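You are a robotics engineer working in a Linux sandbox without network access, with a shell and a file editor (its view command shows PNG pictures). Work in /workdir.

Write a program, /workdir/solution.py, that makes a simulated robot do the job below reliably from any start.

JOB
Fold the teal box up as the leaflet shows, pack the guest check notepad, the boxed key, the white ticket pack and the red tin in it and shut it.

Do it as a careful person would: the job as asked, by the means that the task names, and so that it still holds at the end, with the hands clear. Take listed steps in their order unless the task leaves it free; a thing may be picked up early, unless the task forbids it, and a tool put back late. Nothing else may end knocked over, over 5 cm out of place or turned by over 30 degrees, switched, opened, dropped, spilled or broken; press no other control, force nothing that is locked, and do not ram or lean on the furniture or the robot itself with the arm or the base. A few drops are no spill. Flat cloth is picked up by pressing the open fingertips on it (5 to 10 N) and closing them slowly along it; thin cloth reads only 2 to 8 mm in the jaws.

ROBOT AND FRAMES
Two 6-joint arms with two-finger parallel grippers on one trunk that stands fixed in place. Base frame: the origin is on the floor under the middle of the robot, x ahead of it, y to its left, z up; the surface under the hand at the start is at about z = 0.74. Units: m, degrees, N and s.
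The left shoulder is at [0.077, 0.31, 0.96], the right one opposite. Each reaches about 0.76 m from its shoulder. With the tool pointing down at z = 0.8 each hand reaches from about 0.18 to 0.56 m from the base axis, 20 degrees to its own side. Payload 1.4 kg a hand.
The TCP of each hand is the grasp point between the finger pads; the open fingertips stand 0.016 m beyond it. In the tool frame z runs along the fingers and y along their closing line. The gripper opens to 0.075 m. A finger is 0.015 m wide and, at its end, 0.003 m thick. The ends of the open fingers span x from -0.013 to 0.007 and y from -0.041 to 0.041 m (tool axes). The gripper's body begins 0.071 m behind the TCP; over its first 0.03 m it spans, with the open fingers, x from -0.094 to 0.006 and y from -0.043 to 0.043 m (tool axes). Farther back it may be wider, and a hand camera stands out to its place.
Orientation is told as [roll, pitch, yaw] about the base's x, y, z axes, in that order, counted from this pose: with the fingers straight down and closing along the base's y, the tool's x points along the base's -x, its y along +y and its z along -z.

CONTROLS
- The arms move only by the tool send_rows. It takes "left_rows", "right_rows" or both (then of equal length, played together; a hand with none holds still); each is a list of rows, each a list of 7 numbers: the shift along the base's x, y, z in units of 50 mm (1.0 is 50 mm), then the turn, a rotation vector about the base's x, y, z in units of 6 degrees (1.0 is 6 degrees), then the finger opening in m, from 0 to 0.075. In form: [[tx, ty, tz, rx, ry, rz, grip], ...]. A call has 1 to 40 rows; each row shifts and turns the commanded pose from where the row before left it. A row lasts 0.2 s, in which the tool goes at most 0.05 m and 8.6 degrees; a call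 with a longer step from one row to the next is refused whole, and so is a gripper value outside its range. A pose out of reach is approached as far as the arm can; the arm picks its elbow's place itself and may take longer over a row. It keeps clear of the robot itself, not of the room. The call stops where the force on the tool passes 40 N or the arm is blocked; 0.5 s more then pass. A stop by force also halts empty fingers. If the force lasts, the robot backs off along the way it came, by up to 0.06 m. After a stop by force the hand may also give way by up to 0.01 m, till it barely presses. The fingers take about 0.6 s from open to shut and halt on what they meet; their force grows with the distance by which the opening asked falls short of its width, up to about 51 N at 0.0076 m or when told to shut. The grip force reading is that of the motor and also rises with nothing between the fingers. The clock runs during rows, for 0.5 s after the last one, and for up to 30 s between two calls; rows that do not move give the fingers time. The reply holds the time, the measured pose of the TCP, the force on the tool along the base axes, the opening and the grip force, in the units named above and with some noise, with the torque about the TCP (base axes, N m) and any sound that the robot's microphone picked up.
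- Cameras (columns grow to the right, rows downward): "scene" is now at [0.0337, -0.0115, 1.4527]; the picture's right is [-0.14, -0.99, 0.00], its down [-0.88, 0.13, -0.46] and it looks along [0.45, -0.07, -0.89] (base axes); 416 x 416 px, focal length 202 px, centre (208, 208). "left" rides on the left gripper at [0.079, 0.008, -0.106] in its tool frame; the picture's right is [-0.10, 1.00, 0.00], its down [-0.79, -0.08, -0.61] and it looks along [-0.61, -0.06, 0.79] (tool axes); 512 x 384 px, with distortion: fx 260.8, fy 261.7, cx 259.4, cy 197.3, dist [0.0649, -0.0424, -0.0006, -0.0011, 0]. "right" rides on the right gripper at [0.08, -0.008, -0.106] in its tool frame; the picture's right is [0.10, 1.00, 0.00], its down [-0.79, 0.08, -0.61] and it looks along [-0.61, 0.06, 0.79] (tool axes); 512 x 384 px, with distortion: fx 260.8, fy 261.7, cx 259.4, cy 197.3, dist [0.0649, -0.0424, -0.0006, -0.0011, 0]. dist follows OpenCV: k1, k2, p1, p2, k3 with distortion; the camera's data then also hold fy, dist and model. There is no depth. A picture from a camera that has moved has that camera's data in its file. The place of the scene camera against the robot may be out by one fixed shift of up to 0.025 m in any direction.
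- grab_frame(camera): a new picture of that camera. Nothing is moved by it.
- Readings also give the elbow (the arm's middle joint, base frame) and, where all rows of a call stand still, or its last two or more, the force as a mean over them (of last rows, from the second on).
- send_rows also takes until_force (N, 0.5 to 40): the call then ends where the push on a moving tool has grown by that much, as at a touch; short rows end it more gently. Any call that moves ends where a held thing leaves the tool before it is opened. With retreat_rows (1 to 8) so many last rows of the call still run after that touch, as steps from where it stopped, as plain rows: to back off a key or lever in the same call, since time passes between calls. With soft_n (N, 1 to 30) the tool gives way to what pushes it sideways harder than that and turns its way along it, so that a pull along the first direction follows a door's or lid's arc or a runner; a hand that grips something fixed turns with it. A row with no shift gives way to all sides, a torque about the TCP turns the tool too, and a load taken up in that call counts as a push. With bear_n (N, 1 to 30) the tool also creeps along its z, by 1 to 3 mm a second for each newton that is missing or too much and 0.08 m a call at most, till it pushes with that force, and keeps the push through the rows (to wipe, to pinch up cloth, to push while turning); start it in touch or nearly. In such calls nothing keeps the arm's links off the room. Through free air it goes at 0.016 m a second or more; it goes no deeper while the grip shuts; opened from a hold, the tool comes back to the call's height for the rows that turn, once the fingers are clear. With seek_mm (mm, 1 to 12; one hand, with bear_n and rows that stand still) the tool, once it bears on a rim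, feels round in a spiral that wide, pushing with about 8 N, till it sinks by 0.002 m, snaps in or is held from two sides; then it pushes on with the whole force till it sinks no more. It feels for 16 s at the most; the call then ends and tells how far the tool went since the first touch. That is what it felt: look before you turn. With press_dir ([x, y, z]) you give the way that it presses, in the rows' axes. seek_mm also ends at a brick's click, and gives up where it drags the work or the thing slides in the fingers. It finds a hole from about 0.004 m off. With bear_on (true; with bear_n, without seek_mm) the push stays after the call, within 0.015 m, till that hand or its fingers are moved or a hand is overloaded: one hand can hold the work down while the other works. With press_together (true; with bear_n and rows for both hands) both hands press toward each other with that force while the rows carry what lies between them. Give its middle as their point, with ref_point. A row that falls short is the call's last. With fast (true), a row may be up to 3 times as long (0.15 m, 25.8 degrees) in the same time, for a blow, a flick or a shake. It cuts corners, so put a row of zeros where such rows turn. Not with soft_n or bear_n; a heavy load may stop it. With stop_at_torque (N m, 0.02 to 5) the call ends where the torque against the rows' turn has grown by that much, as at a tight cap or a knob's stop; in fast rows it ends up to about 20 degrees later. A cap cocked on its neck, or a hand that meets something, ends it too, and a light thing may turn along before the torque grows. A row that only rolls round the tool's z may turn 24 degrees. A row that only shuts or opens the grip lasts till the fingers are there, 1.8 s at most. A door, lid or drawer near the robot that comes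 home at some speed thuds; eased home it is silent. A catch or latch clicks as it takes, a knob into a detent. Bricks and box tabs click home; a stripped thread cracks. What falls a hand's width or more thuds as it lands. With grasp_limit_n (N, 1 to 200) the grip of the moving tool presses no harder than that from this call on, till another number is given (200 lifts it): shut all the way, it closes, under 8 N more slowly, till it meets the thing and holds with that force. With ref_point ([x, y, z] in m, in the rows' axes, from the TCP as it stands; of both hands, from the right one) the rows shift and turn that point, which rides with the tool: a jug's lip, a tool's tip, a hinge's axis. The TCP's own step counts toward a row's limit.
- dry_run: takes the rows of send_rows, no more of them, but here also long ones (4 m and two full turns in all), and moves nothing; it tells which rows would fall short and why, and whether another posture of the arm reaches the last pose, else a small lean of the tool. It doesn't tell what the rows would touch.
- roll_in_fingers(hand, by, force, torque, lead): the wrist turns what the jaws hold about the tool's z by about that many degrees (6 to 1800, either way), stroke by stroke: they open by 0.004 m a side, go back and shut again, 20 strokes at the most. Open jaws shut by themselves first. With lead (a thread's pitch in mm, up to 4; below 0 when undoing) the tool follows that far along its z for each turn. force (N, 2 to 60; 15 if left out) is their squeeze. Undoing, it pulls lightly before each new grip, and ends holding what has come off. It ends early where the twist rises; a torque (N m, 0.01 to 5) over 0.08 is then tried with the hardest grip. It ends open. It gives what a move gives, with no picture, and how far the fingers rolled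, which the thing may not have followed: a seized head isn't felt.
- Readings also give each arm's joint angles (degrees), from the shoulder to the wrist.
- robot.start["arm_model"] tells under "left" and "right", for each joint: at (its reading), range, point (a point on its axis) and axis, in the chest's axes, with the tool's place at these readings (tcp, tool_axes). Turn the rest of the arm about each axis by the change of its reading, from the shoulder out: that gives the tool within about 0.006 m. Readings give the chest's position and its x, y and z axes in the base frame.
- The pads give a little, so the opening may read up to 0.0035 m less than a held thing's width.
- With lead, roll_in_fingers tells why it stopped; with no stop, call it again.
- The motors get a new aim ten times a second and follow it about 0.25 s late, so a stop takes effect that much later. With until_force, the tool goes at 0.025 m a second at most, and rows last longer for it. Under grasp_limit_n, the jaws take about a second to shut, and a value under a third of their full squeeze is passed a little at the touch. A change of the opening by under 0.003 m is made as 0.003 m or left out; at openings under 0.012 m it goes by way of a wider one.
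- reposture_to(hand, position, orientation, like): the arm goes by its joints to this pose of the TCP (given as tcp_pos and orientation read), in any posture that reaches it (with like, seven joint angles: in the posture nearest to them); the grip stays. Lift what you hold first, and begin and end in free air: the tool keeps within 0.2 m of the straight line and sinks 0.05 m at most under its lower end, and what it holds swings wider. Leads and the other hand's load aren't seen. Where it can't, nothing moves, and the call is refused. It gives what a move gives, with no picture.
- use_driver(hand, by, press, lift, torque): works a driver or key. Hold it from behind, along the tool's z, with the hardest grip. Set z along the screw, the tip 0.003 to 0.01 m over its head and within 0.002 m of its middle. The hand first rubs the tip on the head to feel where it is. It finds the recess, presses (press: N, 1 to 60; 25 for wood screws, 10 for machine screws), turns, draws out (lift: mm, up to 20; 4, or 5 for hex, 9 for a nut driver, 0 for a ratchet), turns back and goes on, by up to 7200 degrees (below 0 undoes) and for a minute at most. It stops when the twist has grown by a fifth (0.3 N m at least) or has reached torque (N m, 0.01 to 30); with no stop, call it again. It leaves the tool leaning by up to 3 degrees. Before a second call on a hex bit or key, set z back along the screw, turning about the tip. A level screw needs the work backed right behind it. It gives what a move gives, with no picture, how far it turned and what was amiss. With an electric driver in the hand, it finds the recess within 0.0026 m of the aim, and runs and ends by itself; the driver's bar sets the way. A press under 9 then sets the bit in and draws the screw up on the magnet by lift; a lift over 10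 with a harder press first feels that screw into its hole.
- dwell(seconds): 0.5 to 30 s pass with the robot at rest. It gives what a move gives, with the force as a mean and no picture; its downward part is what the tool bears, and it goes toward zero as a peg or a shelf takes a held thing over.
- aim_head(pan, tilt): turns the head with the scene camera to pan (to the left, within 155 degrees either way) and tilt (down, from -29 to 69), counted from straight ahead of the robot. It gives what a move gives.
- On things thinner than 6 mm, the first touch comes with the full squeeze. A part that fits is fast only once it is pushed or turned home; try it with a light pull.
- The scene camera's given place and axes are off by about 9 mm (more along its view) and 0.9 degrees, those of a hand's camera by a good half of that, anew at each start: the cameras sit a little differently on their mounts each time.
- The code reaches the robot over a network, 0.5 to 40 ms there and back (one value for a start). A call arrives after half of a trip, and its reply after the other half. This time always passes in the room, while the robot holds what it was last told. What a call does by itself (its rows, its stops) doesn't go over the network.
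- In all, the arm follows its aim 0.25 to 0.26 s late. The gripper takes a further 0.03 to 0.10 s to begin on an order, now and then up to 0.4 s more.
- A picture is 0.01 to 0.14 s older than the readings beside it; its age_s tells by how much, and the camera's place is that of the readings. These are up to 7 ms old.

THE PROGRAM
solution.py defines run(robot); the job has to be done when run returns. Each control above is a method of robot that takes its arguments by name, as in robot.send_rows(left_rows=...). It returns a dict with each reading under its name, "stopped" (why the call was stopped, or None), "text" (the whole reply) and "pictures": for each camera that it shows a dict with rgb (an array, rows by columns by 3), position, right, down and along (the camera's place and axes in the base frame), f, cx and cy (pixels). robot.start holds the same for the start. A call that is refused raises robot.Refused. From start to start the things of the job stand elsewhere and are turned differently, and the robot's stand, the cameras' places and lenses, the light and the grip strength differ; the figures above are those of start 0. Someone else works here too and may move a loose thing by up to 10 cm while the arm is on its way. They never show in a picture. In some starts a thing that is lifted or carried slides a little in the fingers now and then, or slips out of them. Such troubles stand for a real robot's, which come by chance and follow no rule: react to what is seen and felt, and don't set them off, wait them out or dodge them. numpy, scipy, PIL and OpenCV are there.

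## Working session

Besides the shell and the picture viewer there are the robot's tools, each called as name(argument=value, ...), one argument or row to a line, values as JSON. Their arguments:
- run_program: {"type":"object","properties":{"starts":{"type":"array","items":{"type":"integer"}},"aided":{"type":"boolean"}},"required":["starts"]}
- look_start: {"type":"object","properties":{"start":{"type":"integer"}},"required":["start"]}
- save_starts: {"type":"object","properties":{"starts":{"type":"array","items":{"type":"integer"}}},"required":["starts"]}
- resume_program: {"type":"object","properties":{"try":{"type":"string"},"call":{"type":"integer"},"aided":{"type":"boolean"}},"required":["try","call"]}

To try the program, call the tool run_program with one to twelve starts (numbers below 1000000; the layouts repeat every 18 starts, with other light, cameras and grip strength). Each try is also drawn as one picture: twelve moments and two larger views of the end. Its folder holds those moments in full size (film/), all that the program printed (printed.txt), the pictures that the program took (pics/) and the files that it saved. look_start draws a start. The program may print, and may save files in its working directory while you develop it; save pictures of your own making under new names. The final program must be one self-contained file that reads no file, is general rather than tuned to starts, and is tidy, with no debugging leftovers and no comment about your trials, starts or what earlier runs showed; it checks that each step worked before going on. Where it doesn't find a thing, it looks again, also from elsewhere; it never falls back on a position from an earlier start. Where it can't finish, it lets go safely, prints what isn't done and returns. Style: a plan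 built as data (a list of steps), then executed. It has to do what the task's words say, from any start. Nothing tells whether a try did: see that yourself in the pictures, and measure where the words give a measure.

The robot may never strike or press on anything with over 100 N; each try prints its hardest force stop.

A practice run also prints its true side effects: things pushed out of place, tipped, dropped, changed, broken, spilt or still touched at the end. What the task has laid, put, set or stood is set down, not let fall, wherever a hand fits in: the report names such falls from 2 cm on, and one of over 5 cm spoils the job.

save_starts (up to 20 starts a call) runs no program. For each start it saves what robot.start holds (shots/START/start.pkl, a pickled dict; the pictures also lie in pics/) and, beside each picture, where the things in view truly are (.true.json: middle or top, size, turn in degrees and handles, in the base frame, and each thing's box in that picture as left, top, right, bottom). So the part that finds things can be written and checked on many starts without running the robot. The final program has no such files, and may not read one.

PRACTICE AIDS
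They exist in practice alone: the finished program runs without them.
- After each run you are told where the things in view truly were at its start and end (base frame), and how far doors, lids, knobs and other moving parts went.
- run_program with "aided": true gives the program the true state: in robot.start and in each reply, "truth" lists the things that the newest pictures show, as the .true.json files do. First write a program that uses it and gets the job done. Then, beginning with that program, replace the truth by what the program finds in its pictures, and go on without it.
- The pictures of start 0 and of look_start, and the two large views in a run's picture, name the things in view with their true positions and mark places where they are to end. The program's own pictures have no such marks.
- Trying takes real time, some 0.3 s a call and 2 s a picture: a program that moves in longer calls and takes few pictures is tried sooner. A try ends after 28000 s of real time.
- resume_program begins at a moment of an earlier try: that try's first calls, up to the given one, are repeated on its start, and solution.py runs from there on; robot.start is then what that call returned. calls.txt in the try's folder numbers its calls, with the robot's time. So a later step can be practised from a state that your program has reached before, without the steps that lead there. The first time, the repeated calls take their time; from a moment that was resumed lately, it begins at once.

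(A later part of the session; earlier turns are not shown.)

```bash
cd /workdir; cat src/fold.py
```

```text
SIDES = ('side-', 'side+')
EARS = ('front ear+', 'back ear+', 'back ear-', 'front ear-')
HEEL = np.array([-.06, 0, -.055])

# For each kind of panel: where along its crease it may be taken, and how far the hand leans over with it.
# The flap is left well short of square, since its spring against the front wall is what keeps the lid shut.
FOLDS = {'side': ((0, -.02, .02), 32), 'inner': ((0, -.015, .015, -.034, .034), 0),
         'wing': ((.215, .205, .225), 32), 'flap': ((0, .02, -.02, .04), 16)}
PIN = np.array([-.033, CARD / 2])
SWEEP = [(0, .056), (0, .05), (8, .046), (16, .042), (24, .038), (30, .033), (35, .028), (38, .023), (38, .018)]


def set_after(bend):
    """The angle that a crease springs back to after it was held bent that far."""
    return .635 * bend - 6.3


def panel_ways(box, name, pry_lean, also=lambda s: []):
    places, lean = FOLDS[name.rstrip('+-')]
    others = rim_points(box, [n for n in NAMES if name not in carried_by(n)], .012)
    for along, slant, flip in itertools.product(places, (0, -15, 15, -30, 30), (1, -1)):
        s = Stance(box, name, along, slant, flip)
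        wide = [s.pose(-2, (.025, 0)), s.pose(pry_lean, (-.01, 0), -OPEN / 2), s.pose(0, (.025, .07))]
        narrow = [s.pose(lean, polar(.035, 90 + lean)), s.pose(0, (0, .11))]
        if lean > 20:
            wide.append(s.pose(0, PIN, -OPEN / 2))
            narrow.append(s.pose(SWEEP[-1][0], PIN, -SWEEP[-1][1] / 2))
        room = min(clear_of(others, wide, OPEN), clear_of(others, narrow, .018))
        yield Way(s, 'right', wide + narrow + also(s), abs(slant) / 3 + 30 * abs(along - places[0]), room,
                  [s.point((-.012, 0)), s.point((.063, 0))])


def pry(job, s, most, tilt):
    """Bends a flat panel up a little: one fingertip holds the card down, the other lifts the panel by its cut edge.
    Tells whether the edge stayed on the fingertip for long enough."""
    rig, inside = job.rig, .012
    wide = min(OPEN, s.length + inside + .009)
    place, lean = np.array([-inside, CARD / 2]), -1.0
    for _ in range(3):
        job.right([s.pose(lean, (place[0], .012), -wide / 2)], wide)
        job.right([s.pose(lean, (place[0], 0), -wide / 2)], step=.006, rest=1)
        job.right([s.pressing(21, lean, place, -wide / 2)], step=.02)
        trace(job, s, 'press')
        miss = s.tip(rig, -wide / 2)[0] + inside
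        if abs(miss) < .0035:
            break
        place[0] -= .8 * miss
    for _ in range(4):
        on_outer = np.dot(rig.torque('right'), s.K[:3, 1]) < 0
        if not on_outer and s.lean(rig) < tilt:
            break
        lean += .5 if on_outer else -.7
        job.right([s.pressing(21, lean, place, -wide / 2)])
    job.right([s.pressing(21, lean, place, -wide / 2 + .001)], 0, grasp_limit_n=13, rest=3)
    trace(job, s, 'pinch')
    gap, caught = rig.gap('right'), []
    place = (s.tip(rig, -gap / 2)[0], CARD / 2)
    for limit, leans in ((12, range(2, 19, 4)), (11, range(22, most + 1, 4))):
        job.right([s.pressing(21, lean, place, -gap / 2) for lean in leans], grasp_limit_n=limit)
        trace(job, s, 'leant')
        caught.append(rig.gap('right') > s.length - .008)
    easing = [s.pressing(force, share * most, place, -OPEN / 2) for force, share in ((10, .8), (5, .6), (2, .4), (0, .2))]
    job.right(easing + [s.pose(0, (-inside, z), -OPEN / 2) for z in (.01, .06)], OPEN, rest=1)
    return caught[0]


def hover(job, s):
    job.rig.travel({'right': s.pose(0, (.025, .07))}, grip={'right': OPEN}, height=TABLE + .14, rest=2)
    job.observe('right')
    s.anchor(job.box)


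def lift_edge(job, s, lean):
    """Pries a panel till its edge stays clear of the table."""
    for tilt in (.2, -.4, .6, -.8, .2, -.4):
        hover(job, s)
        if pry(job, s, lean, tilt):
            return job.expect({s.name: 13})
    raise Failed(f'the {s.name} would not come off the table')


def climb(job, s):
    """Shuts the jaws on a panel that stands up a little, rising with it till it is upright between them."""
    start = job.box.angles[s.name]
    depth = s.length * np.sin(np.radians(min(start + 2, 22))) + .001
    stages = [(gap, np.degrees(np.arctan2(depth, gap))) for gap in (s.length - .008, .036, .028, .021, .015, .009, 0)]
    path, gaps = zip(*[(s.pressing(6 * (start < 30), 0, polar(s.length, angle) - (0, depth), gap / 2), gap)
                       for gap, angle in stages if angle > min(start, 85) - 8])
    if start < 30:
        job.right([s.pose(-1, (-.010, .01), -OPEN / 2)], step=.02)
        job.right([s.pressing(5, -1, (-.010, CARD / 2), -OPEN / 2)], step=.008, rest=1)
    else:
        out, up = polar(s.length, start)
        job.right([s.pose(0, (out / 2, z)) for z in (.07, up - depth)], out + .028, step=.02, rest=1)
    job.right(path[:1], gaps[0], grasp_limit_n=200, rest=2)
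    job.right(path[1:] or path, gaps[1:] or gaps, rest=1)
    for limit in (45, 200):
        job.right(gap=0, grasp_limit_n=limit)
    trace(job, s, 'climbed', True)
    return job.holds_card() and s.tip(job.rig)[1] > s.length / 2


def take_panel(job, s, pry_lean):
    """Ends with the panel upright between the jaws."""
    for attempt in range(4):
        if job.box.angles[s.name] < (30 if attempt else 10):
            lift_edge(job, s, pry_lean)
        for _ in range(2):
            hover(job, s)
            if climb(job, s):
                return
            job.right([s.pose(0, (.025, .06))], OPEN, rest=2)
    raise Failed(f'the fingers did not get hold of the {s.name}')


def bend(job, s, lean, seconds):
    """Leans over with the panel in the jaws, holds it there a while, and lets it spring back."""
    x, radius = s.tip(job.rig)
    s.K = s.K @ frame(None, [x, 0, 0])
    job.right([s.pressing(6, tilt, polar(radius, 90 + tilt)) for tilt in np.linspace(0, lean, 6)[1:]], rest=2)
    job.rig.call('dwell', seconds=seconds)
    trace(job, s, 'held', True)
    job.right([s.pose(tilt, polar(radius, 90 + tilt)) for tilt in np.linspace(lean, 0, 5)[1:]])
    job.right([s.pose(0, polar(radius, angle)) for angle in (86, 80)], .03, rest=1)
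    job.right([s.pose(0, (.01, .08))], rest=2)


def overbend(job, s):
    """One fingertip pins the card down while the other sweeps the panel over, so far that it springs back to square."""
    leans, gaps = zip(*SWEEP)
    job.right([s.pose(0, PIN + (0, up), -OPEN / 2) for up in (.07, .01)], OPEN, step=.025)
    job.right([s.pose(0, PIN, -OPEN / 2)], step=.006, rest=1)
    path = [s.pressing(14, lean, PIN, -gap / 2) for lean, gap in ((-1, OPEN), (0, .065), *SWEEP)]
    job.right(path[:1], step=.02, rest=1)
    trace(job, s, 'pinned')
    job.right(path[1:], (.065, *gaps), turn=8.4, rest=2, grasp_limit_n=200)
    job.rig.call('dwell', seconds=8)
    trace(job, s, 'swept', True)
    job.right(path[-2:2:-1], gaps[-2:0:-1], turn=8.4)
    job.right([s.pose(0, PIN + (0, up), -gaps[1] / 2) for up in (0, .01, .09)], step=.025, rest=2)


def fold_panel(job, name):
    """Folds up a side, a wing or the flap."""
    _, lean = FOLDS[name.rstrip('+-')]
    bent = set_after(90 + lean)
    wanted = 89 if lean > 20 else bent
    if job.box.angles[name] > wanted - 12:
        return
    if any(job.box.angles[side] > 60 for side in SIDES):
        arrange(job, panel_ways(job.box, name, 30))
    job.rig.park('left')
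    s = job.choose(panel_ways(job.box, name, 30), f'the {name}')
    if job.box.angles[name] < 55:
        take_panel(job, s, 30)
        job.expect({name: bent}, {name: bent - 25}, {name: 15})
        bend(job, s, lean, 8 if wanted == bent else 1)
    hover(job, s)
    if wanted > bent and job.box.angles[name] >= 55:
        job.expect({name: wanted}, {name: wanted - 22})
        overbend(job, s)
        job.observe('right')
    if job.box.angles[name] <= wanted - 12:
        raise Failed(f'the {name} did not stay up')


def fold_sides(job):
    """Folds up the side that is easier to get at; that is then the handle by which the box is laid ready for the other."""
    first, second = sorted(SIDES, key=lambda n: -job.box.angles[n] - max(job.merit(way)[0] for way in panel_ways(job.box, n, 30)))
    fold_panel(job, first)
    turn_lid_left(job)
    fold_panel(job, second)


def loosen_inner_wall(job):
    """Lifts the inner wall's edge off the table while no ears stand in the hand's way."""
    if job.box.angles['inner'] < 10:
        arrange(job, panel_ways(job.box, 'inner', 42))
        lift_edge(job, job.choose(panel_ways(job.box, 'inner', 42), 'the inner wall'), 42)


def hold_ways(box):
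    for x, pitch, spin in itertools.product((-.03, .03), (30, 40, 20), (-90, -60, 60, 90)):
        point = apply(box.T, [x, .26, CARD])
        T = tip_pose(leaning('left', point, pitch, 0, spin), point)
        yield Way(T, 'left', [T], abs(pitch - 30) / 5 + abs(abs(spin) - 90) / 30 + (x > 0), rests=[point])


def hold_down(job):
    """The left hand pins the lid to the table, unless it does so already."""
    rig = job.rig
    if rig.pose('left')[2, 3] > TABLE + .03 or rig.force('left')[2] < 8:
        T = job.choose(hold_ways(job.box), 'the lid')
        rig.travel({'left': shifted(T, .015 * EZ)}, grip={'left': 0}, height=TABLE + .10)
        rig.move({'left': [T]}, step=.006)
        rig.move({'left': [loaded('left', T, -18 * EZ)]}, step=.02, rest=1)


def ear_pose(box, name, angle, flip, up=0.0):
    K = crease_frame(box, name, np.sign(PANELS[name][3][0, 0]) * (HX + .033 + up))
    out, top = K[:3, :3] @ rot(EY, -angle) @ EX, K[:3, 1] * np.sign(K[2, 1])
    return tip_pose(axes(-top, flip * out), K[:3, 3] + out * (.035 + .004 * flip))


def ear_ways(box, name):
    return [Way(flip, 'right', [ear_pose(box, name, a, flip, up) for a in (0, 45, 90, 140) for up in (0, .07)]) for flip in (1, -1)]


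def fold_ear(job, name, most=140):
    rig, wanted = job.rig, set_after(most)
    flip = job.choose(ear_ways(job.box, name), f'the {name}')
    start = job.box.angles[name]

    def poses(angles, up=0.0):
        return [ear_pose(job.box, name, angle, flip, up) for angle in angles]

    rig.travel({'right': poses([start], .06)[0]}, grip={'right': .04}, height=TABLE + .10, rest=2)
    job.observe('right')
    job.right(poses([start], .06) + poses([start]), step=.03, rest=1)
    job.right(gap=0, grasp_limit_n=200, rest=2)
    if not job.holds_card():
        raise Failed(f'the {name} is not between the fingers')
    job.expect({name: wanted}, {name: 45}, {name: 10})
    job.right(poses(np.linspace(start, most, 19)[1:]), turn=8.4, rest=1)
    rig.call('dwell', seconds=8)
    job.right(poses(np.linspace(most, wanted, 9)[1:]), turn=8.4, rest=1)
    job.right(gap=.025, rest=1)
    job.right(poses([wanted], .07), rest=2)
    job.observe('right')
    if job.box.angles[name] < 60:
        raise Failed(f'the {name} did not stay turned in')


def fold_ears(job):
    ears = [name for name in EARS if job.box.angles[name] < 60]
    arrange(job, hold_ways(job.box), *(ear_ways(job.box, name) for name in ears))
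    hold_down(job)
    for name in ears:
        fold_ear(job, name)


def on_inner(front, inner, radius):
    """The place that far up the inner wall, with both walls' angles counted from the table."""
    return polar(WALL + .0044, front) + polar(radius, inner)


def raise_ways(box):
    def raised(s):
        return [Stance(box, 'front', s.along, s.slant, s.flip).pose(55, on_inner(88, 145, .038))]

    return panel_ways(box, 'inner', 22, raised)


def raise_front(job):
    """Pulls the front wall upright by the inner wall; both spring back half way."""
    s = job.choose(raise_ways(job.box), 'the inner wall')
    take_panel(job, s, 22)
    radius = s.tip(job.rig)[1]
    s = Stance(job.box, 'front', s.along, s.slant, s.flip)
    job.expect({'front': 42, 'top': 8, 'inner': 40}, {'front': 20}, {'front': 0, 'top': 0})
    way = [(5, 92), (15, 100), (30, 112), (45, 124), (60, 134), (75, 141), (88, 145)]
    job.right([s.pressing(polar(-3, f) + polar(f / 70, f + 90), w - 90, on_inner(f, w, radius)) for f, w in way], rest=2)
    job.rig.call('dwell', seconds=4)
    trace(job, s, 'raised', True)
    job.right([s.pose(w - 90, on_inner(f, w, radius)) for f, w in ((70, 122), (50, 100))])
    job.right(gap=.025, rest=1)
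    job.right([s.pose(10, on_inner(50, 100, .075)), s.pose(0, (.03, .15))], rest=2)
    job.observe('right')
    if job.box.angles['front'] < 28:
        raise Failed('the front wall did not come up')


def ridge_stance(box, flip):
    """The jaws astride the front wall, so slanted that the heel of the hand comes down on its ridge."""
    return Stance(box, 'front', .05 * flip, 25 * flip, flip)


def ridge_ways(box):
    return [Way(flip, 'right', [ridge_stance(box, flip).pose(0, (0, z)) for z in (0, .09)], flip > 0) for flip in (1, -1)]


def roll_ways(box):
    for way in ridge_ways(box):
        s = Stance(box, 'front', .01 * way.how, 0, way.how)
        yield Way(s, 'right', [*way.poses, s.pose(-35, (.07, .09)), s.pose(-45, (-.015, .06)), s.pose(0, (0, .02))], way.cost)


def roll_inner(job, s):
    """Pushes the front wall up against the ears and wipes the inner wall over them, till the double wall is between the jaws."""
    front, inner, gap = job.box.angles['front'], sum(job.box.angles[n] for n in ('front', 'top', 'inner')), .045

    def pushing(share, clear):
        f, w = front + share * (88 - front), inner + share * (148 - inner)
        return s.pose(-35, on_inner(f, w, .030) + polar(clear, w - 90), -gap / 2)

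    job.rig.travel({'right': shifted(pushing(0, .018), .02 * EZ)}, grip={'right': gap})
    job.right([pushing(0, .018)], step=.025)
    job.right([pushing(share, .004) for share in np.linspace(0, 1, 5)], step=.012, rest=1)
    trace(job, s, 'up', True)
    for angle, radius, force in ((160, .033, 1), (180, .036, 2), (200, .039, 3), (220, .042, 5), (235, .044, 6), (250, .045, 6), (260, .046, 5), (270, .047, 4)):
        tip = np.array([-.002, WALL + .003]) + polar(radius, angle) + polar(.002, angle - 90)
        lean, place, gap = s.spanning(tip, (.0015, min(.046, tip[1])))
        job.right([s.pressing((-1, -force), lean, place)], gap if angle < 270 else 0, step=.01, rest=1, grasp_limit_n=200)
    trace(job, s, 'rolled', True)


def press_ridge(job, s, x, inward, force, lean=0, height=.018):
    place = np.array([x, .058]) - polar(.058 - height, 90 + lean)
    job.right([s.pressing((-inward, -force), lean, place, spot=HEEL)], step=.01, turn=5, rest=2)
    trace(job, s, f'heel {force}', True)


def lock_inner(job, s):
    """Flattens the ridge with the heel of the hand, squeezes the double wall and presses it down till its tabs click."""
    rig = job.rig
    x, clicks = s.tip(rig)[0], rig.clicks
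    job.right([s.pose(0, (x, .028))], .020, rest=1)
    s = ridge_stance(job.box, s.flip)
    press_ridge(job, s, x + .002, 0, 0, -3, .03)
    for force in (25, 28, 30):
        press_ridge(job, s, x + .002, 0, 12, -3)
        press_ridge(job, s, x + .002, 6, force, -3)
        press_ridge(job, s, x, 0, 0, 0, .022)
        for limit in (12, 8):
            job.right(gap=0, grasp_limit_n=limit, rest=2)
        for inward, down in ((0, 8), (0, 15), (0, 28), (6, 30)):
            press_ridge(job, s, x, inward, down)
        job.right(gap=0, grasp_limit_n=200, rest=2)
        job.right([s.pose(0, (x, .03))], .02, rest=2)
        if rig.clicks >= clicks + 2:
            break
    job.right([s.pose(0, (-.002, z)) for z in (.045, .06, .09)], OPEN, step=.02, rest=2)


def fold_front(job):
    """Front wall up, inner wall rolled over the ears and clicked into the floor."""
    rig = job.rig
    if job.box.angles['front'] > 80:
        return
    arrange(job, hold_ways(job.box), raise_ways(job.box), roll_ways(job.box))
    hold_down(job)
    if job.box.angles['front'] < 28:
        raise_front(job)
    s = job.choose(roll_ways(job.box), 'the front wall')
    job.expect({}, {'front': 55, 'top': 45, 'inner': 65})
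    roll_inner(job, s)
    clicks = rig.clicks
    lock_inner(job, s)
    locked, sprung = {'front': 90, 'top': 88, 'inner': 92, 'front ear-': 90, 'front ear+': 90}, {'front': 55, 'top': 45, 'inner': 65}
    job.expect(*((locked, sprung) if rig.clicks > clicks else (sprung, locked)))
    job.observe('right')
    if job.box.angles['front'] < 80:
        raise Failed('the inner wall did not click home')


def tipped(box, angle):
    return box.T @ about(-EX, (0, HY, CARD / 2), angle) @ inv(box.T)


def tip_ways(box):
    lid = rim_points(box, ('lid', 'flap', 'wing-', 'wing+'))
    for slant, flip, most in itertools.product((0, -15, 15), (1, -1), (85, 75)):
        s = Stance(box, 'front', 0, slant, flip)
        T = s.pose(0, (-.002, .032))
        poses = [tipped(box, angle) @ T for angle in np.linspace(0, most, 5)]
        yield Way((s, most), 'right', poses + [shifted(T, .06 * EZ)], (85 - most) / 3 + abs(slant) / 5, clear_of(lid, poses, .006),
                  [apply(box.T, (x, HY, 0)) for x in (-.05, .05)])


def fold_back(job):
    """Creases the back wall by tipping the tray over toward the lid, which the table holds back."""
    rig = job.rig
    if job.box.angles['back'] > 18:
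        return
    arrange(job, tip_ways(job.box))
    s, most = job.choose(tip_ways(job.box), 'the front wall')
    rig.travel({'right': s.pose(0, (-.002, .09))}, grip={'right': .035}, height=TABLE + .12, rest=1)
    job.observe('right')
    s.anchor(job.box)
    job.right([s.pose(0, (-.002, z)) for z in (.09, .032)], step=.03, rest=1)
    job.right(gap=0, grasp_limit_n=200, rest=2)
    if not job.holds_card(.003, .009):
        raise Failed('the front wall is not between the fingers')
    T = rig.pose('right')
    path = [tipped(job.box, angle) @ T for angle in np.linspace(0, most, 13)]
    job.expect({'back': .55 * most - 14}, {'back': 0})
    for k in range(1, 13, 3):
        job.right([loaded('right', P, -1.5 * EZ) for P in path[k:k + 3]], step=.02, rest=1)
        trace(job, s, 'tipping', True)
    rig.call('dwell', seconds=10)
    trace(job, s, 'tipped', True)
    job.right(path[-2::-1], step=.02, rest=1)
    trace(job, s, 'back', True)
    job.right(gap=.03, rest=2)
    job.right([shifted(T, .06 * EZ)])
    rig.park('right')
    job.observe()
    if job.box.angles['back'] < 18:
        raise Failed('the back wall did not come up')


def seat_ridge(job):
    """Presses the front wall's ridge down again, which tipping the tray works up a little."""
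    arrange(job, ridge_ways(job.box))
    flip = job.choose(ridge_ways(job.box), 'the front wall')
    job.rig.travel({'right': ridge_stance(job.box, flip).pose(0, (-.002, .08))}, grip={'right': .03}, height=TABLE + .19, rest=1)
    job.observe('right')
    s = ridge_stance(job.box, flip)
    for force, height in ((0, .07), (0, .032), (8, .018), (15, .018), (25, .018), (0, .032)):
        press_ridge(job, s, -.002, 0, force, 0, height)
    job.right([s.pose(0, (-.002, .09))], .04, rest=1)
    job.rig.park('right')
    job.observe()
```

```bash
cd /workdir; cat src/pack.py src/shut.py src/plan.py
```

```text
# Where the things go: two on the floor of the box, the small ones on top of them.
SLOTS = {NOTEPAD: (0, .033, CARD), KEY: (0, -.025, CARD), TICKETS: (0, -.025, CARD + THICK), TIN: (0, .033, CARD + THICK)}


def top_points(name):
    length, width = SIZES[name]
    return block(np.linspace(-.5, .5, int(length / .01) + 2) * length, np.linspace(-.5, .5, 4) * width, (THICK,))


def inside(box, T):
    x, y, _ = apply(inv(box.T), T[:3, 3])
    return box.angles['front'] > 80 and abs(x) < HX and abs(y) < HY


def stowed(box, name, T):
    """Whether a thing lies in the tray and leaves room for the wings and the flap."""
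    x, y, _ = apply(inv(box.T) @ T, top_points(name)).T
    return inside(box, T) and abs(x).max() < .092 and -.061 < y.min() and y.max() < HY + .004


def spot(job, name, view, middle, span):
    """Looks for a thing near a point, on the table and in the tray. Notes where it is, and tells whether it was seen."""
    table, mat, box = job.rig.table, job.mats[view.camera], job.box
    cell = .003 if view.camera == 'scene' else .002

    def in_tray(points):
        return (abs(apply(inv(box.T), points)[..., :2]) < (HX - .012, HY - .012)).all(-1) & (box.angles['front'] > 80)

    def on_table(points):
        return (table.inset(points) > -.005) & ~table.read(table.clutter, points) & ~in_tray(points)

    finds = [find_thing(view, mat, name, np.array([*middle[:2], TABLE]), span, cell, on_table)]
    if box.angles['front'] > 80:
        T, score = find_thing(view, mat, name, box.T[:3, 3] + SLOTS[name][2] * EZ, HX, cell, in_tray)
        finds.append((T, score + .25))
    T, score = max(finds, key=lambda find: find[1])
    note('spot', job, name, view, finds)
    if score > .75:
        job.things[name] = T
    return score > .75


def locate(job, name):
    """Finds a thing anywhere on the table, from one pose of the head after the other."""
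    rig = job.rig
    rig.park(*HANDS)
    for pan, tilt in HEAD_POSES:
        rig.aim_head(pan, tilt)
        if spot(job, name, rig.look('scene'), (.48, -.08), .42):
            return job.things[name]
    raise Failed(f'the {name} was not found')


def grip_ways(name, hand):
    """The ways to take a thing across its width, in its own frame."""
    spare = max(SIZES[name][0] / 2 - .022, 0)
    for slant, along, spin in itertools.product((0, 10, -10, 20, -20, 30), {0, -spare / 2, spare / 2}, range(0, 360, 30 if name == TIN else 180)):
        G = tip_pose(rot(EZ, spin) @ rot(EY, -slant) @ DOWN, [along, 0, .002 + .007 * np.sin(np.radians(abs(slant)))])
        yield Way(slant, hand, [G, shifted(G, .06 * EZ)], abs(slant) / 5 + 200 * abs(along))


def drag_ways(hand):
    """The ways to set the fingertips on a thing's top, in its own frame."""
    for slant, spin in itertools.product((10, 25, 35, 42, 48), range(0, 360, 15)):
        G = tip_pose(rot(EZ, spin) @ rot(EY, -slant) @ DOWN, [0, 0, THICK + .003])
        yield Way(slant, hand, [G, shifted(G, .06 * EZ)], slant / 5)


def around(job, name):
    """Points of the box and of the other things."""
    return np.vstack([rim_points(job.box, above=.008)] + [apply(T, top_points(n)) for n, T in job.things.items() if n != name])


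def open_spots(job, name, box_places, margin):
    """Places on the table for a thing that keep off the other things and off the box at all these places."""
    table = job.rig.table
    spots = np.array([level(x, y, yaw) for x in np.arange(table.front + .04, .62, .025)
                      for y in np.arange(-.16, table.left - .03, .025) for yaw in range(0, 360, 30)])
    points = apply_all(spots, top_points(name))
    taken = table.distance([job.box.at(T).corners(n) for T in box_places for n in NAMES] + [footprint(n, T) for n, T in job.things.items() if n != name])
    return spots[(table.read(taken, points).min(1) > margin) & (table.inset(points).min(1) > .015) & (table.clearance(points).min(1) > .02)]


def plan_carry(job, name, goals, worths):
    """The best way to carry a thing to one of the goals, and that goal; or None."""
    start, points, width = job.things[name], around(job, name), SIZES[name][1]
    options = []
    for way in (way for hand in HANDS for way in grip_ways(name, hand) if len(goals)):
        first = job.merit(way, start[None])[0]
        if first > -50 and clear_of(points, start @ way.poses, opening(name)) > 0:
            merits = np.minimum(job.merit(way, goals), first) + worths
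            options += [(merits[k], way, goals[k]) for k in np.argsort(-merits)[:6] if merits[k] > -50]
    for merit, way, goal in sorted(options, key=lambda option: -option[0]):
        if clear_of(points, [shifted(goal @ way.poses[0], z * EZ) for z in (0, .03, .06)], width + .006) > -4:
            note('carry', job, name, merit, way, goal)
            return way, goal


def opening(name):
    return min(SIZES[name][1] + .024, OPEN)


def fly(job, hand, T, **options):
    """Takes a hand to a pose, as low as the box lets it."""
    rims = rim_points(job.box)
    track = np.array(job.rig.route(hand, T, TABLE + .07))[:, :2, 3]
    near = np.linalg.norm(rims[:, None, :2] - track, axis=2).min(1) < .13
    job.rig.travel({hand: T}, height=rims[near, 2].max(initial=TABLE + .025) + .05, rest=2, **options)


def approach(job, name, way, gap):
    """Brings the hand over a thing and looks again. Gives the pose to go down to, or None if the thing is no longer there."""
    rig, hand, before = job.rig, way.hand, job.things[name]
    rig.park(*(other for other in HANDS if other != hand))
    fly(job, hand, before @ way.poses[1], grip={hand: gap})
    if not spot(job, name, rig.look(hand), before[:3, 3], .12):
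        return None
    change = inv(before) @ job.things[name]
    turn = 0 if name == TIN else (yaw_of(change) + 90) % 180 - 90
    if np.linalg.norm(change[:2, 3]) > .04 or abs(turn) > 15:
        return None
    ahead = unit(way.poses[0][:3, 0] * (1, 1, 0))
    doubtful = np.clip(np.dot(change[:3, 3], ahead), *np.array([-.001, .001]) * abs(way.how))
    job.things[name] = before @ frame(rot(EZ, turn), change[:3, 3] - doubtful * ahead)
    return job.things[name] @ way.poses[0]


def lower(job, hand, T, beyond):
    job.rig.move({hand: [shifted(T, .015 * EZ)]}, step=.025)
    job.rig.move({hand: [shifted(T, -beyond * EZ)]}, step=.006, rest=2)


def set_down(job, name, way, goal):
    rig, hand, T = job.rig, way.hand, goal @ way.poses[0]
    fly(job, hand, shifted(T, .06 * EZ))
    if rig.gap(hand) < SIZES[name][1] - .006:
        return False
    lower(job, hand, T, .006)
    rig.move({}, grip={hand: min(rig.gap(hand) + .009, OPEN)}, rest=1)
    job.things[name] = goal
    rig.move({hand: [shifted(T, z * EZ) for z in (.02, .09)]}, step=.03, rest=2)
    return spot(job, name, rig.look(hand), goal[:3, 3], .08)


def carry(job, name, way, goal):
    """Picks a thing up and sets it down at the goal. Tells whether it is known where the thing lies afterwards."""
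    rig, hand, width = job.rig, way.hand, SIZES[name][1]
    T = approach(job, name, way, opening(name))
    if T is None:
        return False
    start = job.things[name]
    rig.move({hand: [shifted(T, .05 * EZ)]})
    lower(job, hand, T, .002)
    rig.move({}, grip={hand: 0}, grasp_limit_n=25, rest=2)
    if abs(rig.gap(hand) - width + .001) > .005:
        rig.move({}, grip={hand: opening(name)}, rest=1)
        return False
    try:
        return set_down(job, name, way, goal)
    except Failed:
        if abs(rig.gap(hand) - width + .001) < .005:
            set_down(job, name, way, start)
        raise


def drag(job, name):
    """Draws a thing that no hand can grip, with the fingertips on its top, to where one can."""
    rig, table, start = job.rig, job.rig.table, job.things[name]
    taken = table.distance([job.box.corners(n) for n in NAMES] + [footprint(n, T) for n, T in job.things.items() if n != name])
    goals = np.array([shifted(start, [*polar(far, bearing), 0]) for far in (.03, .06, .09, .12, .16) for bearing in range(0, 360, 15)])
    swept = np.concatenate([apply_all(start + share * (goals - start), top_points(name)) for share in (.33, .66, 1)], axis=1)
    room = np.minimum(table.read(taken, swept).min(1), table.clearance(swept[:, -len(top_points(name)):]).min(1))
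    worths = np.max([job.merit(way, goals) for hand in HANDS for way in grip_ways(name, hand)], 0) + 300 * np.minimum(room, .025)
    worths -= 20 * np.linalg.norm((goals - start)[:, :2, 3], axis=1) + 100 * (table.inset(goals[:, :3, 3]) < .04)
    goal = goals[worths.argmax()]
    ways = [Way(way, way.hand, [*start @ way.poses, goal @ way.poses[0]], way.cost, clear_of(around(job, name), start @ way.poses, .016))
            for hand in HANDS for way in drag_ways(hand)]
    way = job.choose(ways, f'the {name}')
    T = approach(job, name, way, .016)
    if T is not None:
        lower(job, way.hand, T, .003)
        path = [shifted(T, share * (goal - start)[:3, 3] - .003 * EZ) for share in np.linspace(0, 1, 6)]
        rig.move({way.hand: [loaded(way.hand, P, 4 * unit((goal - start)[:3, 3]) - 7 * EZ) for P in path]}, step=.012, rest=2)
        rig.move({way.hand: [shifted(rig.pose(way.hand), z * EZ) for z in (0, .07)]})
    return False


def shift_thing(job, name, *choices):
    """Carries a thing to the first choice of (goals, their worths) that can be reached, or else draws it nearer."""
    plan = next(filter(None, (plan_carry(job, name, *choice()) for choice in choices)), None)
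    if not (carry(job, name, *plan) if plan else drag(job, name)):
        locate(job, name)


def clear_away(job, box_places):
    """Sets aside the things that lie on the box or too near it at any of these places."""
    table = job.rig.table
    swept = table.distance([job.box.at(T).corners(n) for T in box_places for n in NAMES])

    def in_the_way(name):
        return name in job.loose_things() and table.read(swept, apply(job.things[name], top_points(name))).min() < .004

    def aside():
        spots = open_spots(job, name, [job.box.T, *box_places], .018)
        return spots, 60 * np.minimum(table.read(swept, spots[:, :3, 3]), .12) - 10 * np.linalg.norm((spots - job.things[name])[:, :2, 3], axis=1)

    for name in filter(in_the_way, SLOTS):
        locate(job, name)
        for _ in range(4):
            if in_the_way(name):
                shift_thing(job, name, aside)
        job.rig.park(*HANDS)
        job.observe()


def slots(box, name):
    return np.array([box.T @ frame(rot(EZ, turn), SLOTS[name]) for turn in range(0, 360, 30 if name == TIN else 180)])


def pack_ways(box, name):
    return [Way(way, 'right', slot @ way.poses, way.cost) for slot in slots(box, name) for way in grip_ways(name, 'right') if way.cost < 3]


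def pack(job, name):
    """Puts a thing in the box, by way of a place between the arms if the hand that reaches it does not reach the box."""
    def home():
        return slots(job.box, name), 0

    def between():
        spots = open_spots(job, name, [job.box.T], .035)
        spots = spots[spots[:, 1, 3] < .13]
        ways = {way.how for way in pack_ways(job.box, name) if job.merit(way)[0] > 0}
        onward = np.max([np.full(len(spots), -99)] + [job.merit(way, spots) for way in ways], 0)
        tall = rim_points(job.box, above=.03)
        return spots, onward + 100 * np.minimum(np.linalg.norm(spots[:, None, :2, 3] - tall[:, :2], axis=2).min(1), .15)

    locate(job, name)
    job.observe()
    for _ in range(8):
        if stowed(job.box, name, job.things[name]):
            return
        shift_thing(job, name, home, between)
    raise Failed(f'the {name} did not get into the box')


LID = LID_END - LID_Y
SHUT = {'back': 89, 'lid': 91, 'flap': 88}
AJAR = {'back': 84, 'lid': 60}


def on_lid(lid, radius, down=0.0, flap=90, back=90):
    """(outward, up) from the front wall's crease: a spot on the lid's outside, or so far down the flap's."""
    way = 180 - back - lid
    place = np.array([-2 * HY, 0]) + polar(LID_Y - HY, 180 - back) + polar(radius, way)
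    return place + (polar(down, way - flap) + polar(CARD / 2, way - flap + 90) if down else polar(CARD / 2, way + 90))


def push_path(s, box):
    """One fingertip goes down behind the lid and pushes it up and over, till the flap nears the front wall."""
    if box.angles['back'] > 60:
        return [s.pose(5, on_lid(63, .122) + (0, up), -OPEN / 2) for up in (.06, 0)]
    behind = on_lid(0, LID, back=box.angles['back']) - (.015, .015)
    way = [(45, 2, .125, 15), (65, 4, .122, 15), (88, 8, .122, 10), (90, 30, .122, 8), (90, 48, .122, 5), (90, 63, .122, 5)]
    return [s.pose(15, behind + (0, up), -OPEN / 2) for up in (.06, 0)] + [s.pose(lean, on_lid(lid, r, back=back), -OPEN / 2) for back, lid, r, lean in way]


def tuck_path(s, box):
    """One fingertip stays on the lid while the other bends the flap in, leads it behind the front wall and lets go."""
    way = [(63, .119, 45, .034), (63, .116, 62, .036), (63, .112, 85, .036), (63, .108, 110, .032),
           (64, .106, 124, .030), (72, .106, 124, .028), (80, .106, 118, .022)]
    if box.angles['flap'] < 45:
        way.insert(0, (63, .122, 10, .036))
    tips = [(on_lid(63, .122), on_lid(63, .122) + polar(OPEN, 5))]
    tips += [(on_lid(lid, r), on_lid(lid, LID, down, flap)) for lid, r, flap, down in way]
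    tips += [(on_lid(80, .106), outer) for outer in ((.003, .068), (.02, .086))]
    spans = [s.spanning(*pair) for a, b in zip(tips, tips[1:]) for pair in np.linspace(a, b, 5)[1:]]
    return [s.pose(lean, place) for lean, place, _ in spans], [gap for _, _, gap in spans]


def shut_ways(box):
    for slant, flip in itertools.product((0, 15, -15, 25, -25, 32), (1, -1)):
        s = Stance(box, 'front', 0, slant, flip)
        yield Way(s, 'right', push_path(s, box) + tuck_path(s, box)[0][::2], abs(slant) / 5)


def brace_ways(box):
    """The left hand's fingertips behind the back wall, so that the box cannot give way."""
    for lean, flip in itertools.product((45, 50, 53, 38), (1, -1)):
        point = apply(box.T, [0, HY + .001 + .006 * np.cos(np.radians(lean)), .04])
        T = tip_pose(box.T[:3, :3] @ rot(EX, -lean) @ axes(-EZ, flip * EY), point)
        poses = [shifted(T, box.T[:3, :3] @ [0, .035, .015]), T]
        yield Way(poses, 'left', poses, abs(lean - 50) / 10 + (flip < 0))


def lay_ready(job):
    """Lays the box where it can be both packed and shut."""
    arrange(job, pack_ways(job.box, KEY), shut_ways(job.box), brace_ways(job.box))


def shut(job):
    rig = job.rig
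    if job.box.angles['lid'] > 82:
        return
    rig.park('left')
    s = job.choose(shut_ways(job.box), 'the lid')
    path, (tuck, gaps) = push_path(s, job.box), tuck_path(s, job.box)
    rig.travel({'right': path[0]}, grip={'right': OPEN}, height=TABLE + .2)
    job.expect(AJAR, {'back': 70, 'lid': 30}, {**AJAR, 'flap': 25}, SHUT)
    job.right(path[1:], step=.015, rest=1)
    trace(job, s, 'pushed', True)
    away, behind = job.choose(brace_ways(job.box), 'the back wall')
    rig.travel({'left': away}, grip={'left': .06}, height=TABLE + .08)
    rig.move({'left': [behind]}, step=.015, rest=1)
    for k in range(0, len(tuck), 4):
        job.right(tuck[k:k + 4], gaps[k:k + 4], rest=2, grasp_limit_n=200)
        trace(job, s, 'tuck', True)
    lowering = [s.pose(12, on_lid(lid, .106), -gaps[-1] / 2) for lid in (84, 91)]
    job.right(lowering, step=.005, rest=2)
    rig.call('dwell', seconds=15)
    trace(job, s, 'lowered', True)
    job.right([shifted(lowering[-1], up * EZ) for up in (.01, .09)], step=.01, rest=2)
    rig.move({'left': [away]})
    rig.park('left')
    rig.call('dwell', seconds=10)
    job.observe('right')
    rig.park('right')
    if job.box.angles['lid'] < 82:
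        raise Failed('the lid did not stay shut')


def survey(job):
    """Calibrates on the flat box, then maps the table and finds the things."""
    rig = job.rig
    job.box, views = calibrate(rig)
    job.mats = {camera: mat_colour(views[camera], job.box) for camera in views}
    rig.table = Table(views['scene'][-1], job.mats['scene'], job.box)
    for name in SLOTS:
        if not spot(job, name, views['scene'][-1], (.48, 0), .36):
            locate(job, name)
    rig.table.mark_obstacles(job.things)


def let_go(job):
    """Opens the hands where they are, draws them back from the work and parks them."""
    rig = job.rig
    for hand in ('right', 'left'):
        if rig.pose(hand)[2, 3] < TABLE + .17:
            rig.move({hand: [rig.pose(hand)]}, grip={hand: min(rig.gap(hand) + .02, OPEN)}, rest=2)
            back = rig.pose(hand) @ frame(None, -.03 * EZ)
            rig.move({hand: [back, shifted(back, .04 * EZ)]}, step=.02)
        try:
            rig.park(hand)
        except Failed:
            rig.call('reposture_to', hand=hand, position=rig.park_pose(hand)[:3, 3].tolist(), orientation=[0, 0, 30 * SIDE[hand]])
            rig.aim[hand] = rig.read_pose(hand)


PLAN = [('find the box and the things', survey, ()),
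        ('fold up the sides', fold_sides, ()),
        ('loosen the inner wall', loosen_inner_wall, ()),
        ('turn in the ears', fold_ears, ()),
        ('fold up the front wall and roll the inner wall over the ears', fold_front, ()),
        ('fold up the first wing', fold_panel, ('wing-',)),
        ('fold up the second wing', fold_panel, ('wing+',)),
        ('fold up the flap', fold_panel, ('flap',)),
        ('fold up the back wall', fold_back, ()),
        ('seat the front wall', seat_ridge, ()),
        ('lay the box ready for packing', lay_ready, ()),
        *((f'pack the {name}', pack, (name,)) for name in SLOTS),
        ('shut the lid', shut, ())]
ATTEMPTS = 4


def carry_out(job, step, arguments):
    """Does a step. After a failure the hands let go, the box is looked at anew and the step is tried again."""
    for attempt in range(ATTEMPTS):
        try:
            if attempt:
                let_go(job)
            if attempt and job.mats:
                job.observe()
            return step(job, *arguments)
        except Failed as failure:
            note('failed', job, failure)
            if attempt == ATTEMPTS - 1:
                raise


def run(robot):
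    job = Job(robot)
    for k, (_, step, arguments) in enumerate(PLAN):
        try:
            carry_out(job, step, arguments)
        except Failed as failure:
            print(f'Stopped: {failure}. Not done: ' + '; '.join(what for what, _, _ in PLAN[k:]) + '.')
            with contextlib.suppress(Failed):
                let_go(job)
            return
    print('The box is folded, packed and shut.')
```

```bash
cd /workdir; cat src/dev.py build.sh tmp/d.sh tmp/show.py tmp/lib2.py; cat tmp/lib.py | head -70
```

```text
import pickle, time, traceback, sys, copy, base64
LOG, TRUE, STATE = [], {}, dict(step=0, shift=None, grip={})
OUT = open('dev.txt', 'w')
np.set_printoptions(precision=3, suppress=True, linewidth=200)
TN = {'front': 'front wall', 'top': 'wall top', 'inner': 'inner wall', 'back': 'back wall', 'lid': 'lid', 'flap': 'lid flap'}
for _n, _w in (('-', 'left'), ('+', 'right')):
    TN.update({'side' + _n: _w + ' side', 'wing' + _n: _w + ' lid wing', 'front ear' + _n: _w + ' front ear', 'back ear' + _n: _w + ' back ear'})
_call = Rig.call
LOOKING = True
JOB = None


def say(*a):
    print(f'#{len(LOG)}', *a, file=OUT, flush=True)


def snapshot():
    job = JOB
    if LOG and job:
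        rig = job.rig
        LOG[-1]['after'] = dict(offsets=dict(rig.offsets), mounts=dict(rig.mounts), aim=copy.deepcopy(rig.aim), grip={**rig.grip, **STATE['grip']}, true=dict(TRUE),
                                box=job.box and (job.box.T, dict(job.box.angles)), doubts=job.doubts, mats=job.mats, things=dict(job.things),
                                table=rig.table and dict(vars(rig.table)), head=rig.head, step=STATE['step'], shift=STATE['shift'])


def restore(job, a):
    rig = job.rig
    rig.offsets, rig.mounts, rig.aim, rig.grip, rig.head = a['offsets'], a['mounts'], dict(a['aim']), dict(a['grip']), a['head']
    job.box, job.doubts, job.mats, job.things = a['box'] and Box(*a['box']), a['doubts'], a['mats'], dict(a['things'])
    if a['table']:
        rig.table = Table.__new__(Table)
        vars(rig.table).update(a['table'])
        rig.table.cells = grid(frame(None, Table.CORNER), *(np.arange(n) * Table.CELL for n in Table.SHAPE))
    TRUE.update(a['true'])
    STATE.update(step=a['step'], shift=a['shift'])


def _logged(self, control, **kw):
    snapshot()
    try:
        r = _call(self, control, **kw)
    except Failed as e:
        say('  !! refused', str(e)[:250])
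        raise
    for h in HANDS:
        if h + '_rows' in kw and control == 'send_rows':
            STATE['grip'][h] = kw[h + '_rows'][-1][6]
    rec = {k: v for k, v in r.items() if k not in ('pictures', 'truth', 'arm_model')}
    if control == 'grab_frame':
        for t in r.get('truth') or []:
            TRUE[t['name']] = t
        rec.update(pictures={kw['camera']: r['pictures'][kw['camera']]}, true=dict(TRUE))
    f, stack = sys._getframe(1), []
    while f and len(stack) < 8:
        stack.append(f.f_code.co_name)
        f = f.f_back
    rec.update(control=control, args=kw, offsets=dict(self.offsets), mounts=dict(self.mounts), stack=stack)
    LOG.append(rec)
    if control == 'send_rows' and (r['stopped'] or 'out of reach' in r['text']):
        say('  ! stop', [s for s in stack if s not in ('send', 'move', 'right')][:3], (r['stopped'] or '')[:110], [l[:150] for l in r['text'].split('\n') if 'reach' in l or 'meet' in l])
    if r.get('heard'):
        say('  heard', r['heard'])
    return r


Rig.call = _logged


def true_box():
    b = TRUE.get('teal box')
    return b and Box(frame(rot(EZ, b['yaw']), [*b['centre'][:2], TABLE]), {n: TRUE.get('teal box ' + t, {}).get('now', 0.0) for n, t in TN.items()})


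def true_thing(name):
    t = TRUE.get(name)
    return t and frame(rot(EZ, t['yaw'] + 90 * (t['size'][1] > t['size'][0])), [*t['centre'][:2], t['centre'][2] - THICK / 2])


def where(T):
    return f'({T[0, 3]:.3f},{T[1, 3]:.3f},{yaw_of(T):.0f})'


def told(job, way):
    how = way.how.how if isinstance(way.how, Way) else way.how[0] if isinstance(way.how, tuple) else way.how
    text = f'{how.name} along {how.along:.3f} slant {how.slant} flip {how.flip}' if isinstance(how, Stance) else how if np.isscalar(how) else ''
    return f'{way.hand} {text} cost {way.cost:.1f} room {min(way.room, 99):.0f}'


def note(kind, job, *a):
    if kind == 'observe':
        cameras, fits, best = a
        box, t, text = fits[best][0], true_box(), ''
        if t:
            STATE['shift'] = box.T @ inv(t.T) if STATE['shift'] is None else STATE['shift']
            e = untwist(inv(STATE['shift'] @ t.T) @ box.T) * [1000, 1000, 1000, 57.3, 57.3, 57.3]
            text = f'err {e[[0, 1, 5]].round().astype(int)} '
        loose = set().union(*job.doubts)
        text += ' '.join(f'{n}:{job.box.angles[n]:.0f}>{box.angles[n]:.0f}' + (f'/{t.angles[n]:.0f}' if t else '') for n in box.angles
                         if n in loose or abs((t or box).angles[n] - job.box.angles[n]) > 7)
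        say('  see', *cameras, where(box.T), 'shares', [round(float(s), 2) for _, s in fits], text)
    elif kind == 'choose':
        say(' choose', a[0], a[1] and f'{told(job, a[1])} merit {job.merit(a[1])[0]:.1f}')
    elif kind == 'slide':
        say(' slide', told(job, a[0]), where(job.box.T), '->', where(a[1]))
    elif kind == 'arrange':
        now, worths, gains, places = a
        say(' arrange', sys._getframe(2).f_code.co_name, where(job.box.T), f'worth {now[0]:.1f} best {worths.max():.1f}', where(places[gains.argmax()]), f'gain {gains.max():.1f}')
    elif kind == 'spot':
        name, view, finds = a
        t = true_thing(name)
        if t is not None and STATE['shift'] is None and true_box():
            STATE['shift'] = job.box.T @ inv(true_box().T)
        say('  spot', name, view.camera, *(f'{where(T)} {s:.2f}' for T, s in finds), '' if t is None or STATE['shift'] is None else f'true {where(STATE["shift"] @ t)} z {t[2, 3]:.3f}')
    elif kind == 'carry':
        say(' carry', a[0], told(job, a[2]), f'merit {a[1]:.1f}', where(job.things[a[0]]), '->', where(a[3]))
    elif kind == 'failed':
        say('FAILED', a[0])
        print('failed', len(LOG), a[0])
    else:
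        say(' ', kind, *a)


def trace(job, s, tag, look=False):
    rig = job.rig
    g = rig.gap('right')
    tips = np.r_[s.tip(rig, -g / 2), s.tip(rig, g / 2)] * 1000
    F = s.K[:3, :3].T @ rig.force('right')
    text = f"   {s.name} {tag} {tips.round().astype(int)} lean {s.lean(rig):.1f} gap {g * 1000:.1f} {rig.reply['right_grip_force']} F {F.round().astype(int)} {rig.torque('right') @ s.K[:3, 1]:.2f} "
    if look and LOOKING and TRUE:
        rig.call('grab_frame', camera='right')
        t = true_box()
        text += ' '.join(f'{n}:{a:.0f}' for n, a in t.angles.items() if abs(a - job.box.angles[n]) > 4) + ' ' + where(t.T if STATE['shift'] is None else STATE['shift'] @ t.T)
    say(text)


def steps(job, first=None, last=None):
    for k in range(STATE['step'] if first is None else first, len(PLAN) if last is None else last + 1):
        what, step, arguments = PLAN[k]
        STATE['step'] = k
        say(f'STEP {k} {what}', f"t={job.rig.reply['clock']:.0f}")
        carry_out(job, step, arguments)
    print('done', len(LOG))


def main(job):
    steps(job)


def run(robot):
    global JOB
    job = JOB = Job(robot)
    if RESUME:
        import zlib
        r = pickle.loads(zlib.decompress(base64.b64decode(RESUME)))
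        restore(job, r)
        LOG.extend({'control': 'none', 'text': ''} for _ in range(r['n']))
    try:
        main(job)
    except Failed as e:
        print('STOPPED in step', STATE['step'], e)
        say('STOPPED', e)
    except Exception:
        print(traceback.format_exc(limit=-3))
        say(traceback.format_exc())
    finally:
        snapshot()
        say('END', f"t={job.rig.reply['clock']:.0f}", job.rig.reply.get('stops so far'))
        pickle.dump(LOG, open('log.pkl', 'wb'))
#!/bin/bash
# build.sh [EXPERIMENT [RUN CALL [STEP]]]
cd /workdir/src; cat $(cat ORDER) dev.py $1 > ../solution.py
python3 - "$2" "$3" "$4" >> ../solution.py <<'P'
import sys,pickle,glob,base64,zlib,numpy as np
if sys.argv[1]:
    n=int(sys.argv[2]);a=dict(pickle.load(open(glob.glob(f'/workdir/runs/{sys.argv[1]}*/log.pkl')[0],'rb'))[n-1]['after'],n=n)
    if a['table']: a['table']={k:(v.astype(np.float16).astype(np.float32) if getattr(v,'ndim',0)==2 and v.dtype==float else v) for k,v in a['table'].items() if k!='cells'}
    if sys.argv[3]: a['step']=int(sys.argv[3])
    print('\n\nRESUME =',repr(base64.b64encode(zlib.compress(pickle.dumps(a))).decode()))
else: print('\n\nRESUME = None')
P
python3 -m py_compile ../solution.py
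#!/bin/bash
# d.sh RUN [FROM [TO]] : the dev log, shortened
awk -v a=${2:-0} -v b=${3:-99999} '{n=substr($1,2)+0; if (substr($1,1,1)!="#" || (n>=a && n<=b)) print}' /workdir/runs/$1*/dev.txt | cut -c1-${W:-200} | grep -v "^#[0-9]* *\(side\|inner\|front\|wing\|flap\)[-+]* \(press\|pinch\)"
import sys; sys.path.insert(0,'tmp')
from lib import *
import cv2,numpy as np
L=log(sys.argv[1]); sc=float(sys.argv[2]); ims=[]
for a in sys.argv[3:]:
    r=L[int(a)-1]; im=np.ascontiguousarray(list(r['pictures'].values())[0]['rgb'])
    im=cv2.resize(im,None,fx=sc,fy=sc,interpolation=cv2.INTER_AREA if sc<1 else cv2.INTER_CUBIC); cv2.putText(im,a,(3,14),0,.5,(255,0,255),2); ims.append(im)
sheet(ims,min(len(ims),max(1,int(1560//(512*sc)))))
import sys,os; sys.path.insert(0,'/workdir/tmp')
from lib import *
import numpy as np
os.chdir('/tmp'); G=load(*CORE,'dev.py'); os.chdir('/workdir'); globals().update(G)
g=G['Job'].__init__.__globals__; g['OUT']=sys.stdout
def job_at(run,n,L=None):
    r=(L or log(run))[n-1]
    class R:
        start=r;Refused=KeyError
        def grab_frame(s,camera): return r
    job=Job(R()); restore(job,r['after']); return job
def worth_map(job,*needs,yaws=range(-30,61,15)):
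    origin=inv(job.box.T); needs=[[w for w in n if w.room>0] for n in needs]
    xs=np.arange(.28,.56,.02); ys=np.arange(-.46,-.15,.04)
    print('     '+' | '.join(f'yaw {y:<4d}'.ljust(3*len(ys)-1) for y in yaws))
    for x in xs[::-1]:
        row=[]
        for yaw in yaws:
            P=np.array([level(x,y,yaw) for y in ys]); m=np.min([np.max([job.merit(w,P@origin) for w in n],0) for n in needs],0)
            row.append(' '.join(' .' if v<-50 else f'{max(v,-9):2.0f}' for v in m))
        print(f'{x:.2f} '+' | '.join(row))
import sys,pickle,glob,os
CORE=open('/workdir/src/ORDER').read().split()
def load(*files):
    src=''.join(open('/workdir/src/'+f).read() for f in files)
    g={}; open('/tmp/_cat.py','w').write(src); exec(compile(src,'/tmp/_cat.py','exec'),g); return {k:v for k,v in g.items() if not k.startswith('__')}
def log(run):
    return pickle.load(open(glob.glob(f'/workdir/runs/{run}*/log.pkl')[0],'rb'))
def replay(G,r,cal=None):
    """a Rig standing at a log record"""
    class R:
        start=r;Refused=KeyError
        def grab_frame(s,camera): return r
    rig=G['Rig'](R());c=cal or r
    rig.offsets=dict(c['offsets']);rig.mounts=dict(c['mounts'])
    return rig
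def view_of(G,r,cal=None):
    return replay(G,r,cal).look(r['args']['camera'])
TN = {'front': 'front wall', 'top': 'wall top', 'inner': 'inner wall', 'back': 'back wall', 'lid': 'lid', 'flap': 'lid flap'}
for _n, _w in (('-', 'left'), ('+', 'right')):
    TN.update({'side' + _n: _w + ' side', 'wing' + _n: _w + ' lid wing', 'front ear' + _n: _w + ' front ear', 'back ear' + _n: _w + ' back ear'})
def tbox(G,r):
    T=r['true'];b=T['teal box']
    return G['Box'](G['frame'](G['rot'](G['EZ'],b['yaw']),[*b['centre'][:2],.74]),{n:T.get('teal box '+t,{}).get('now',0.) for n,t in TN.items()})
def draw(G,v,box,sc=1.0,label=''):
    import cv2,numpy as np
    im=cv2.resize(v.rgb,None,fx=sc,fy=sc,interpolation=cv2.INTER_CUBIC)
    k,P,uv,out=G['rim_in_view'](v,box)
    if len(k):
        o,f=G['rim_offsets'](v,k,uv,out,3)
        for p,a,b in zip(uv,o,f): cv2.circle(im,tuple(int(x) for x in((p+.5)*sc-.5)*4),int(4*max(sc*.7,1)),(255,255,0) if b and abs(a)<1.2 else (255,0,0),-1,shift=2)
    cv2.putText(im,label,(3,14),0,.5,(255,0,255),2)
    return im
def sheet(ims,cols,out='/workdir/tmp/a.png'):
    import cv2,numpy as np
    H=max(i.shape[0] for i in ims);W=max(i.shape[1] for i in ims)
    ims=[cv2.copyMakeBorder(i,0,H-i.shape[0],0,W-i.shape[1],0) for i in ims]
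    while len(ims)%cols: ims.append(ims[0]*0)
    cv2.imwrite(out,np.vstack([np.hstack(ims[i:i+cols]) for i in range(0,len(ims),cols)])[...,::-1])
def job_at(G,run,n):
    """Job and Rig as they stood after call n of a run"""
    r=log(run)[n-1]; a=r['after']; rig=replay(G,r,a); rig.aim=a['aim']; job=G['Job'](rig)
    vars(job).update({k:G['Box'](*v[1:]) if isinstance(v,tuple) and len(v)==3 and isinstance(v[0],str) else v for k,v in a['job'].items()})
    return job
```

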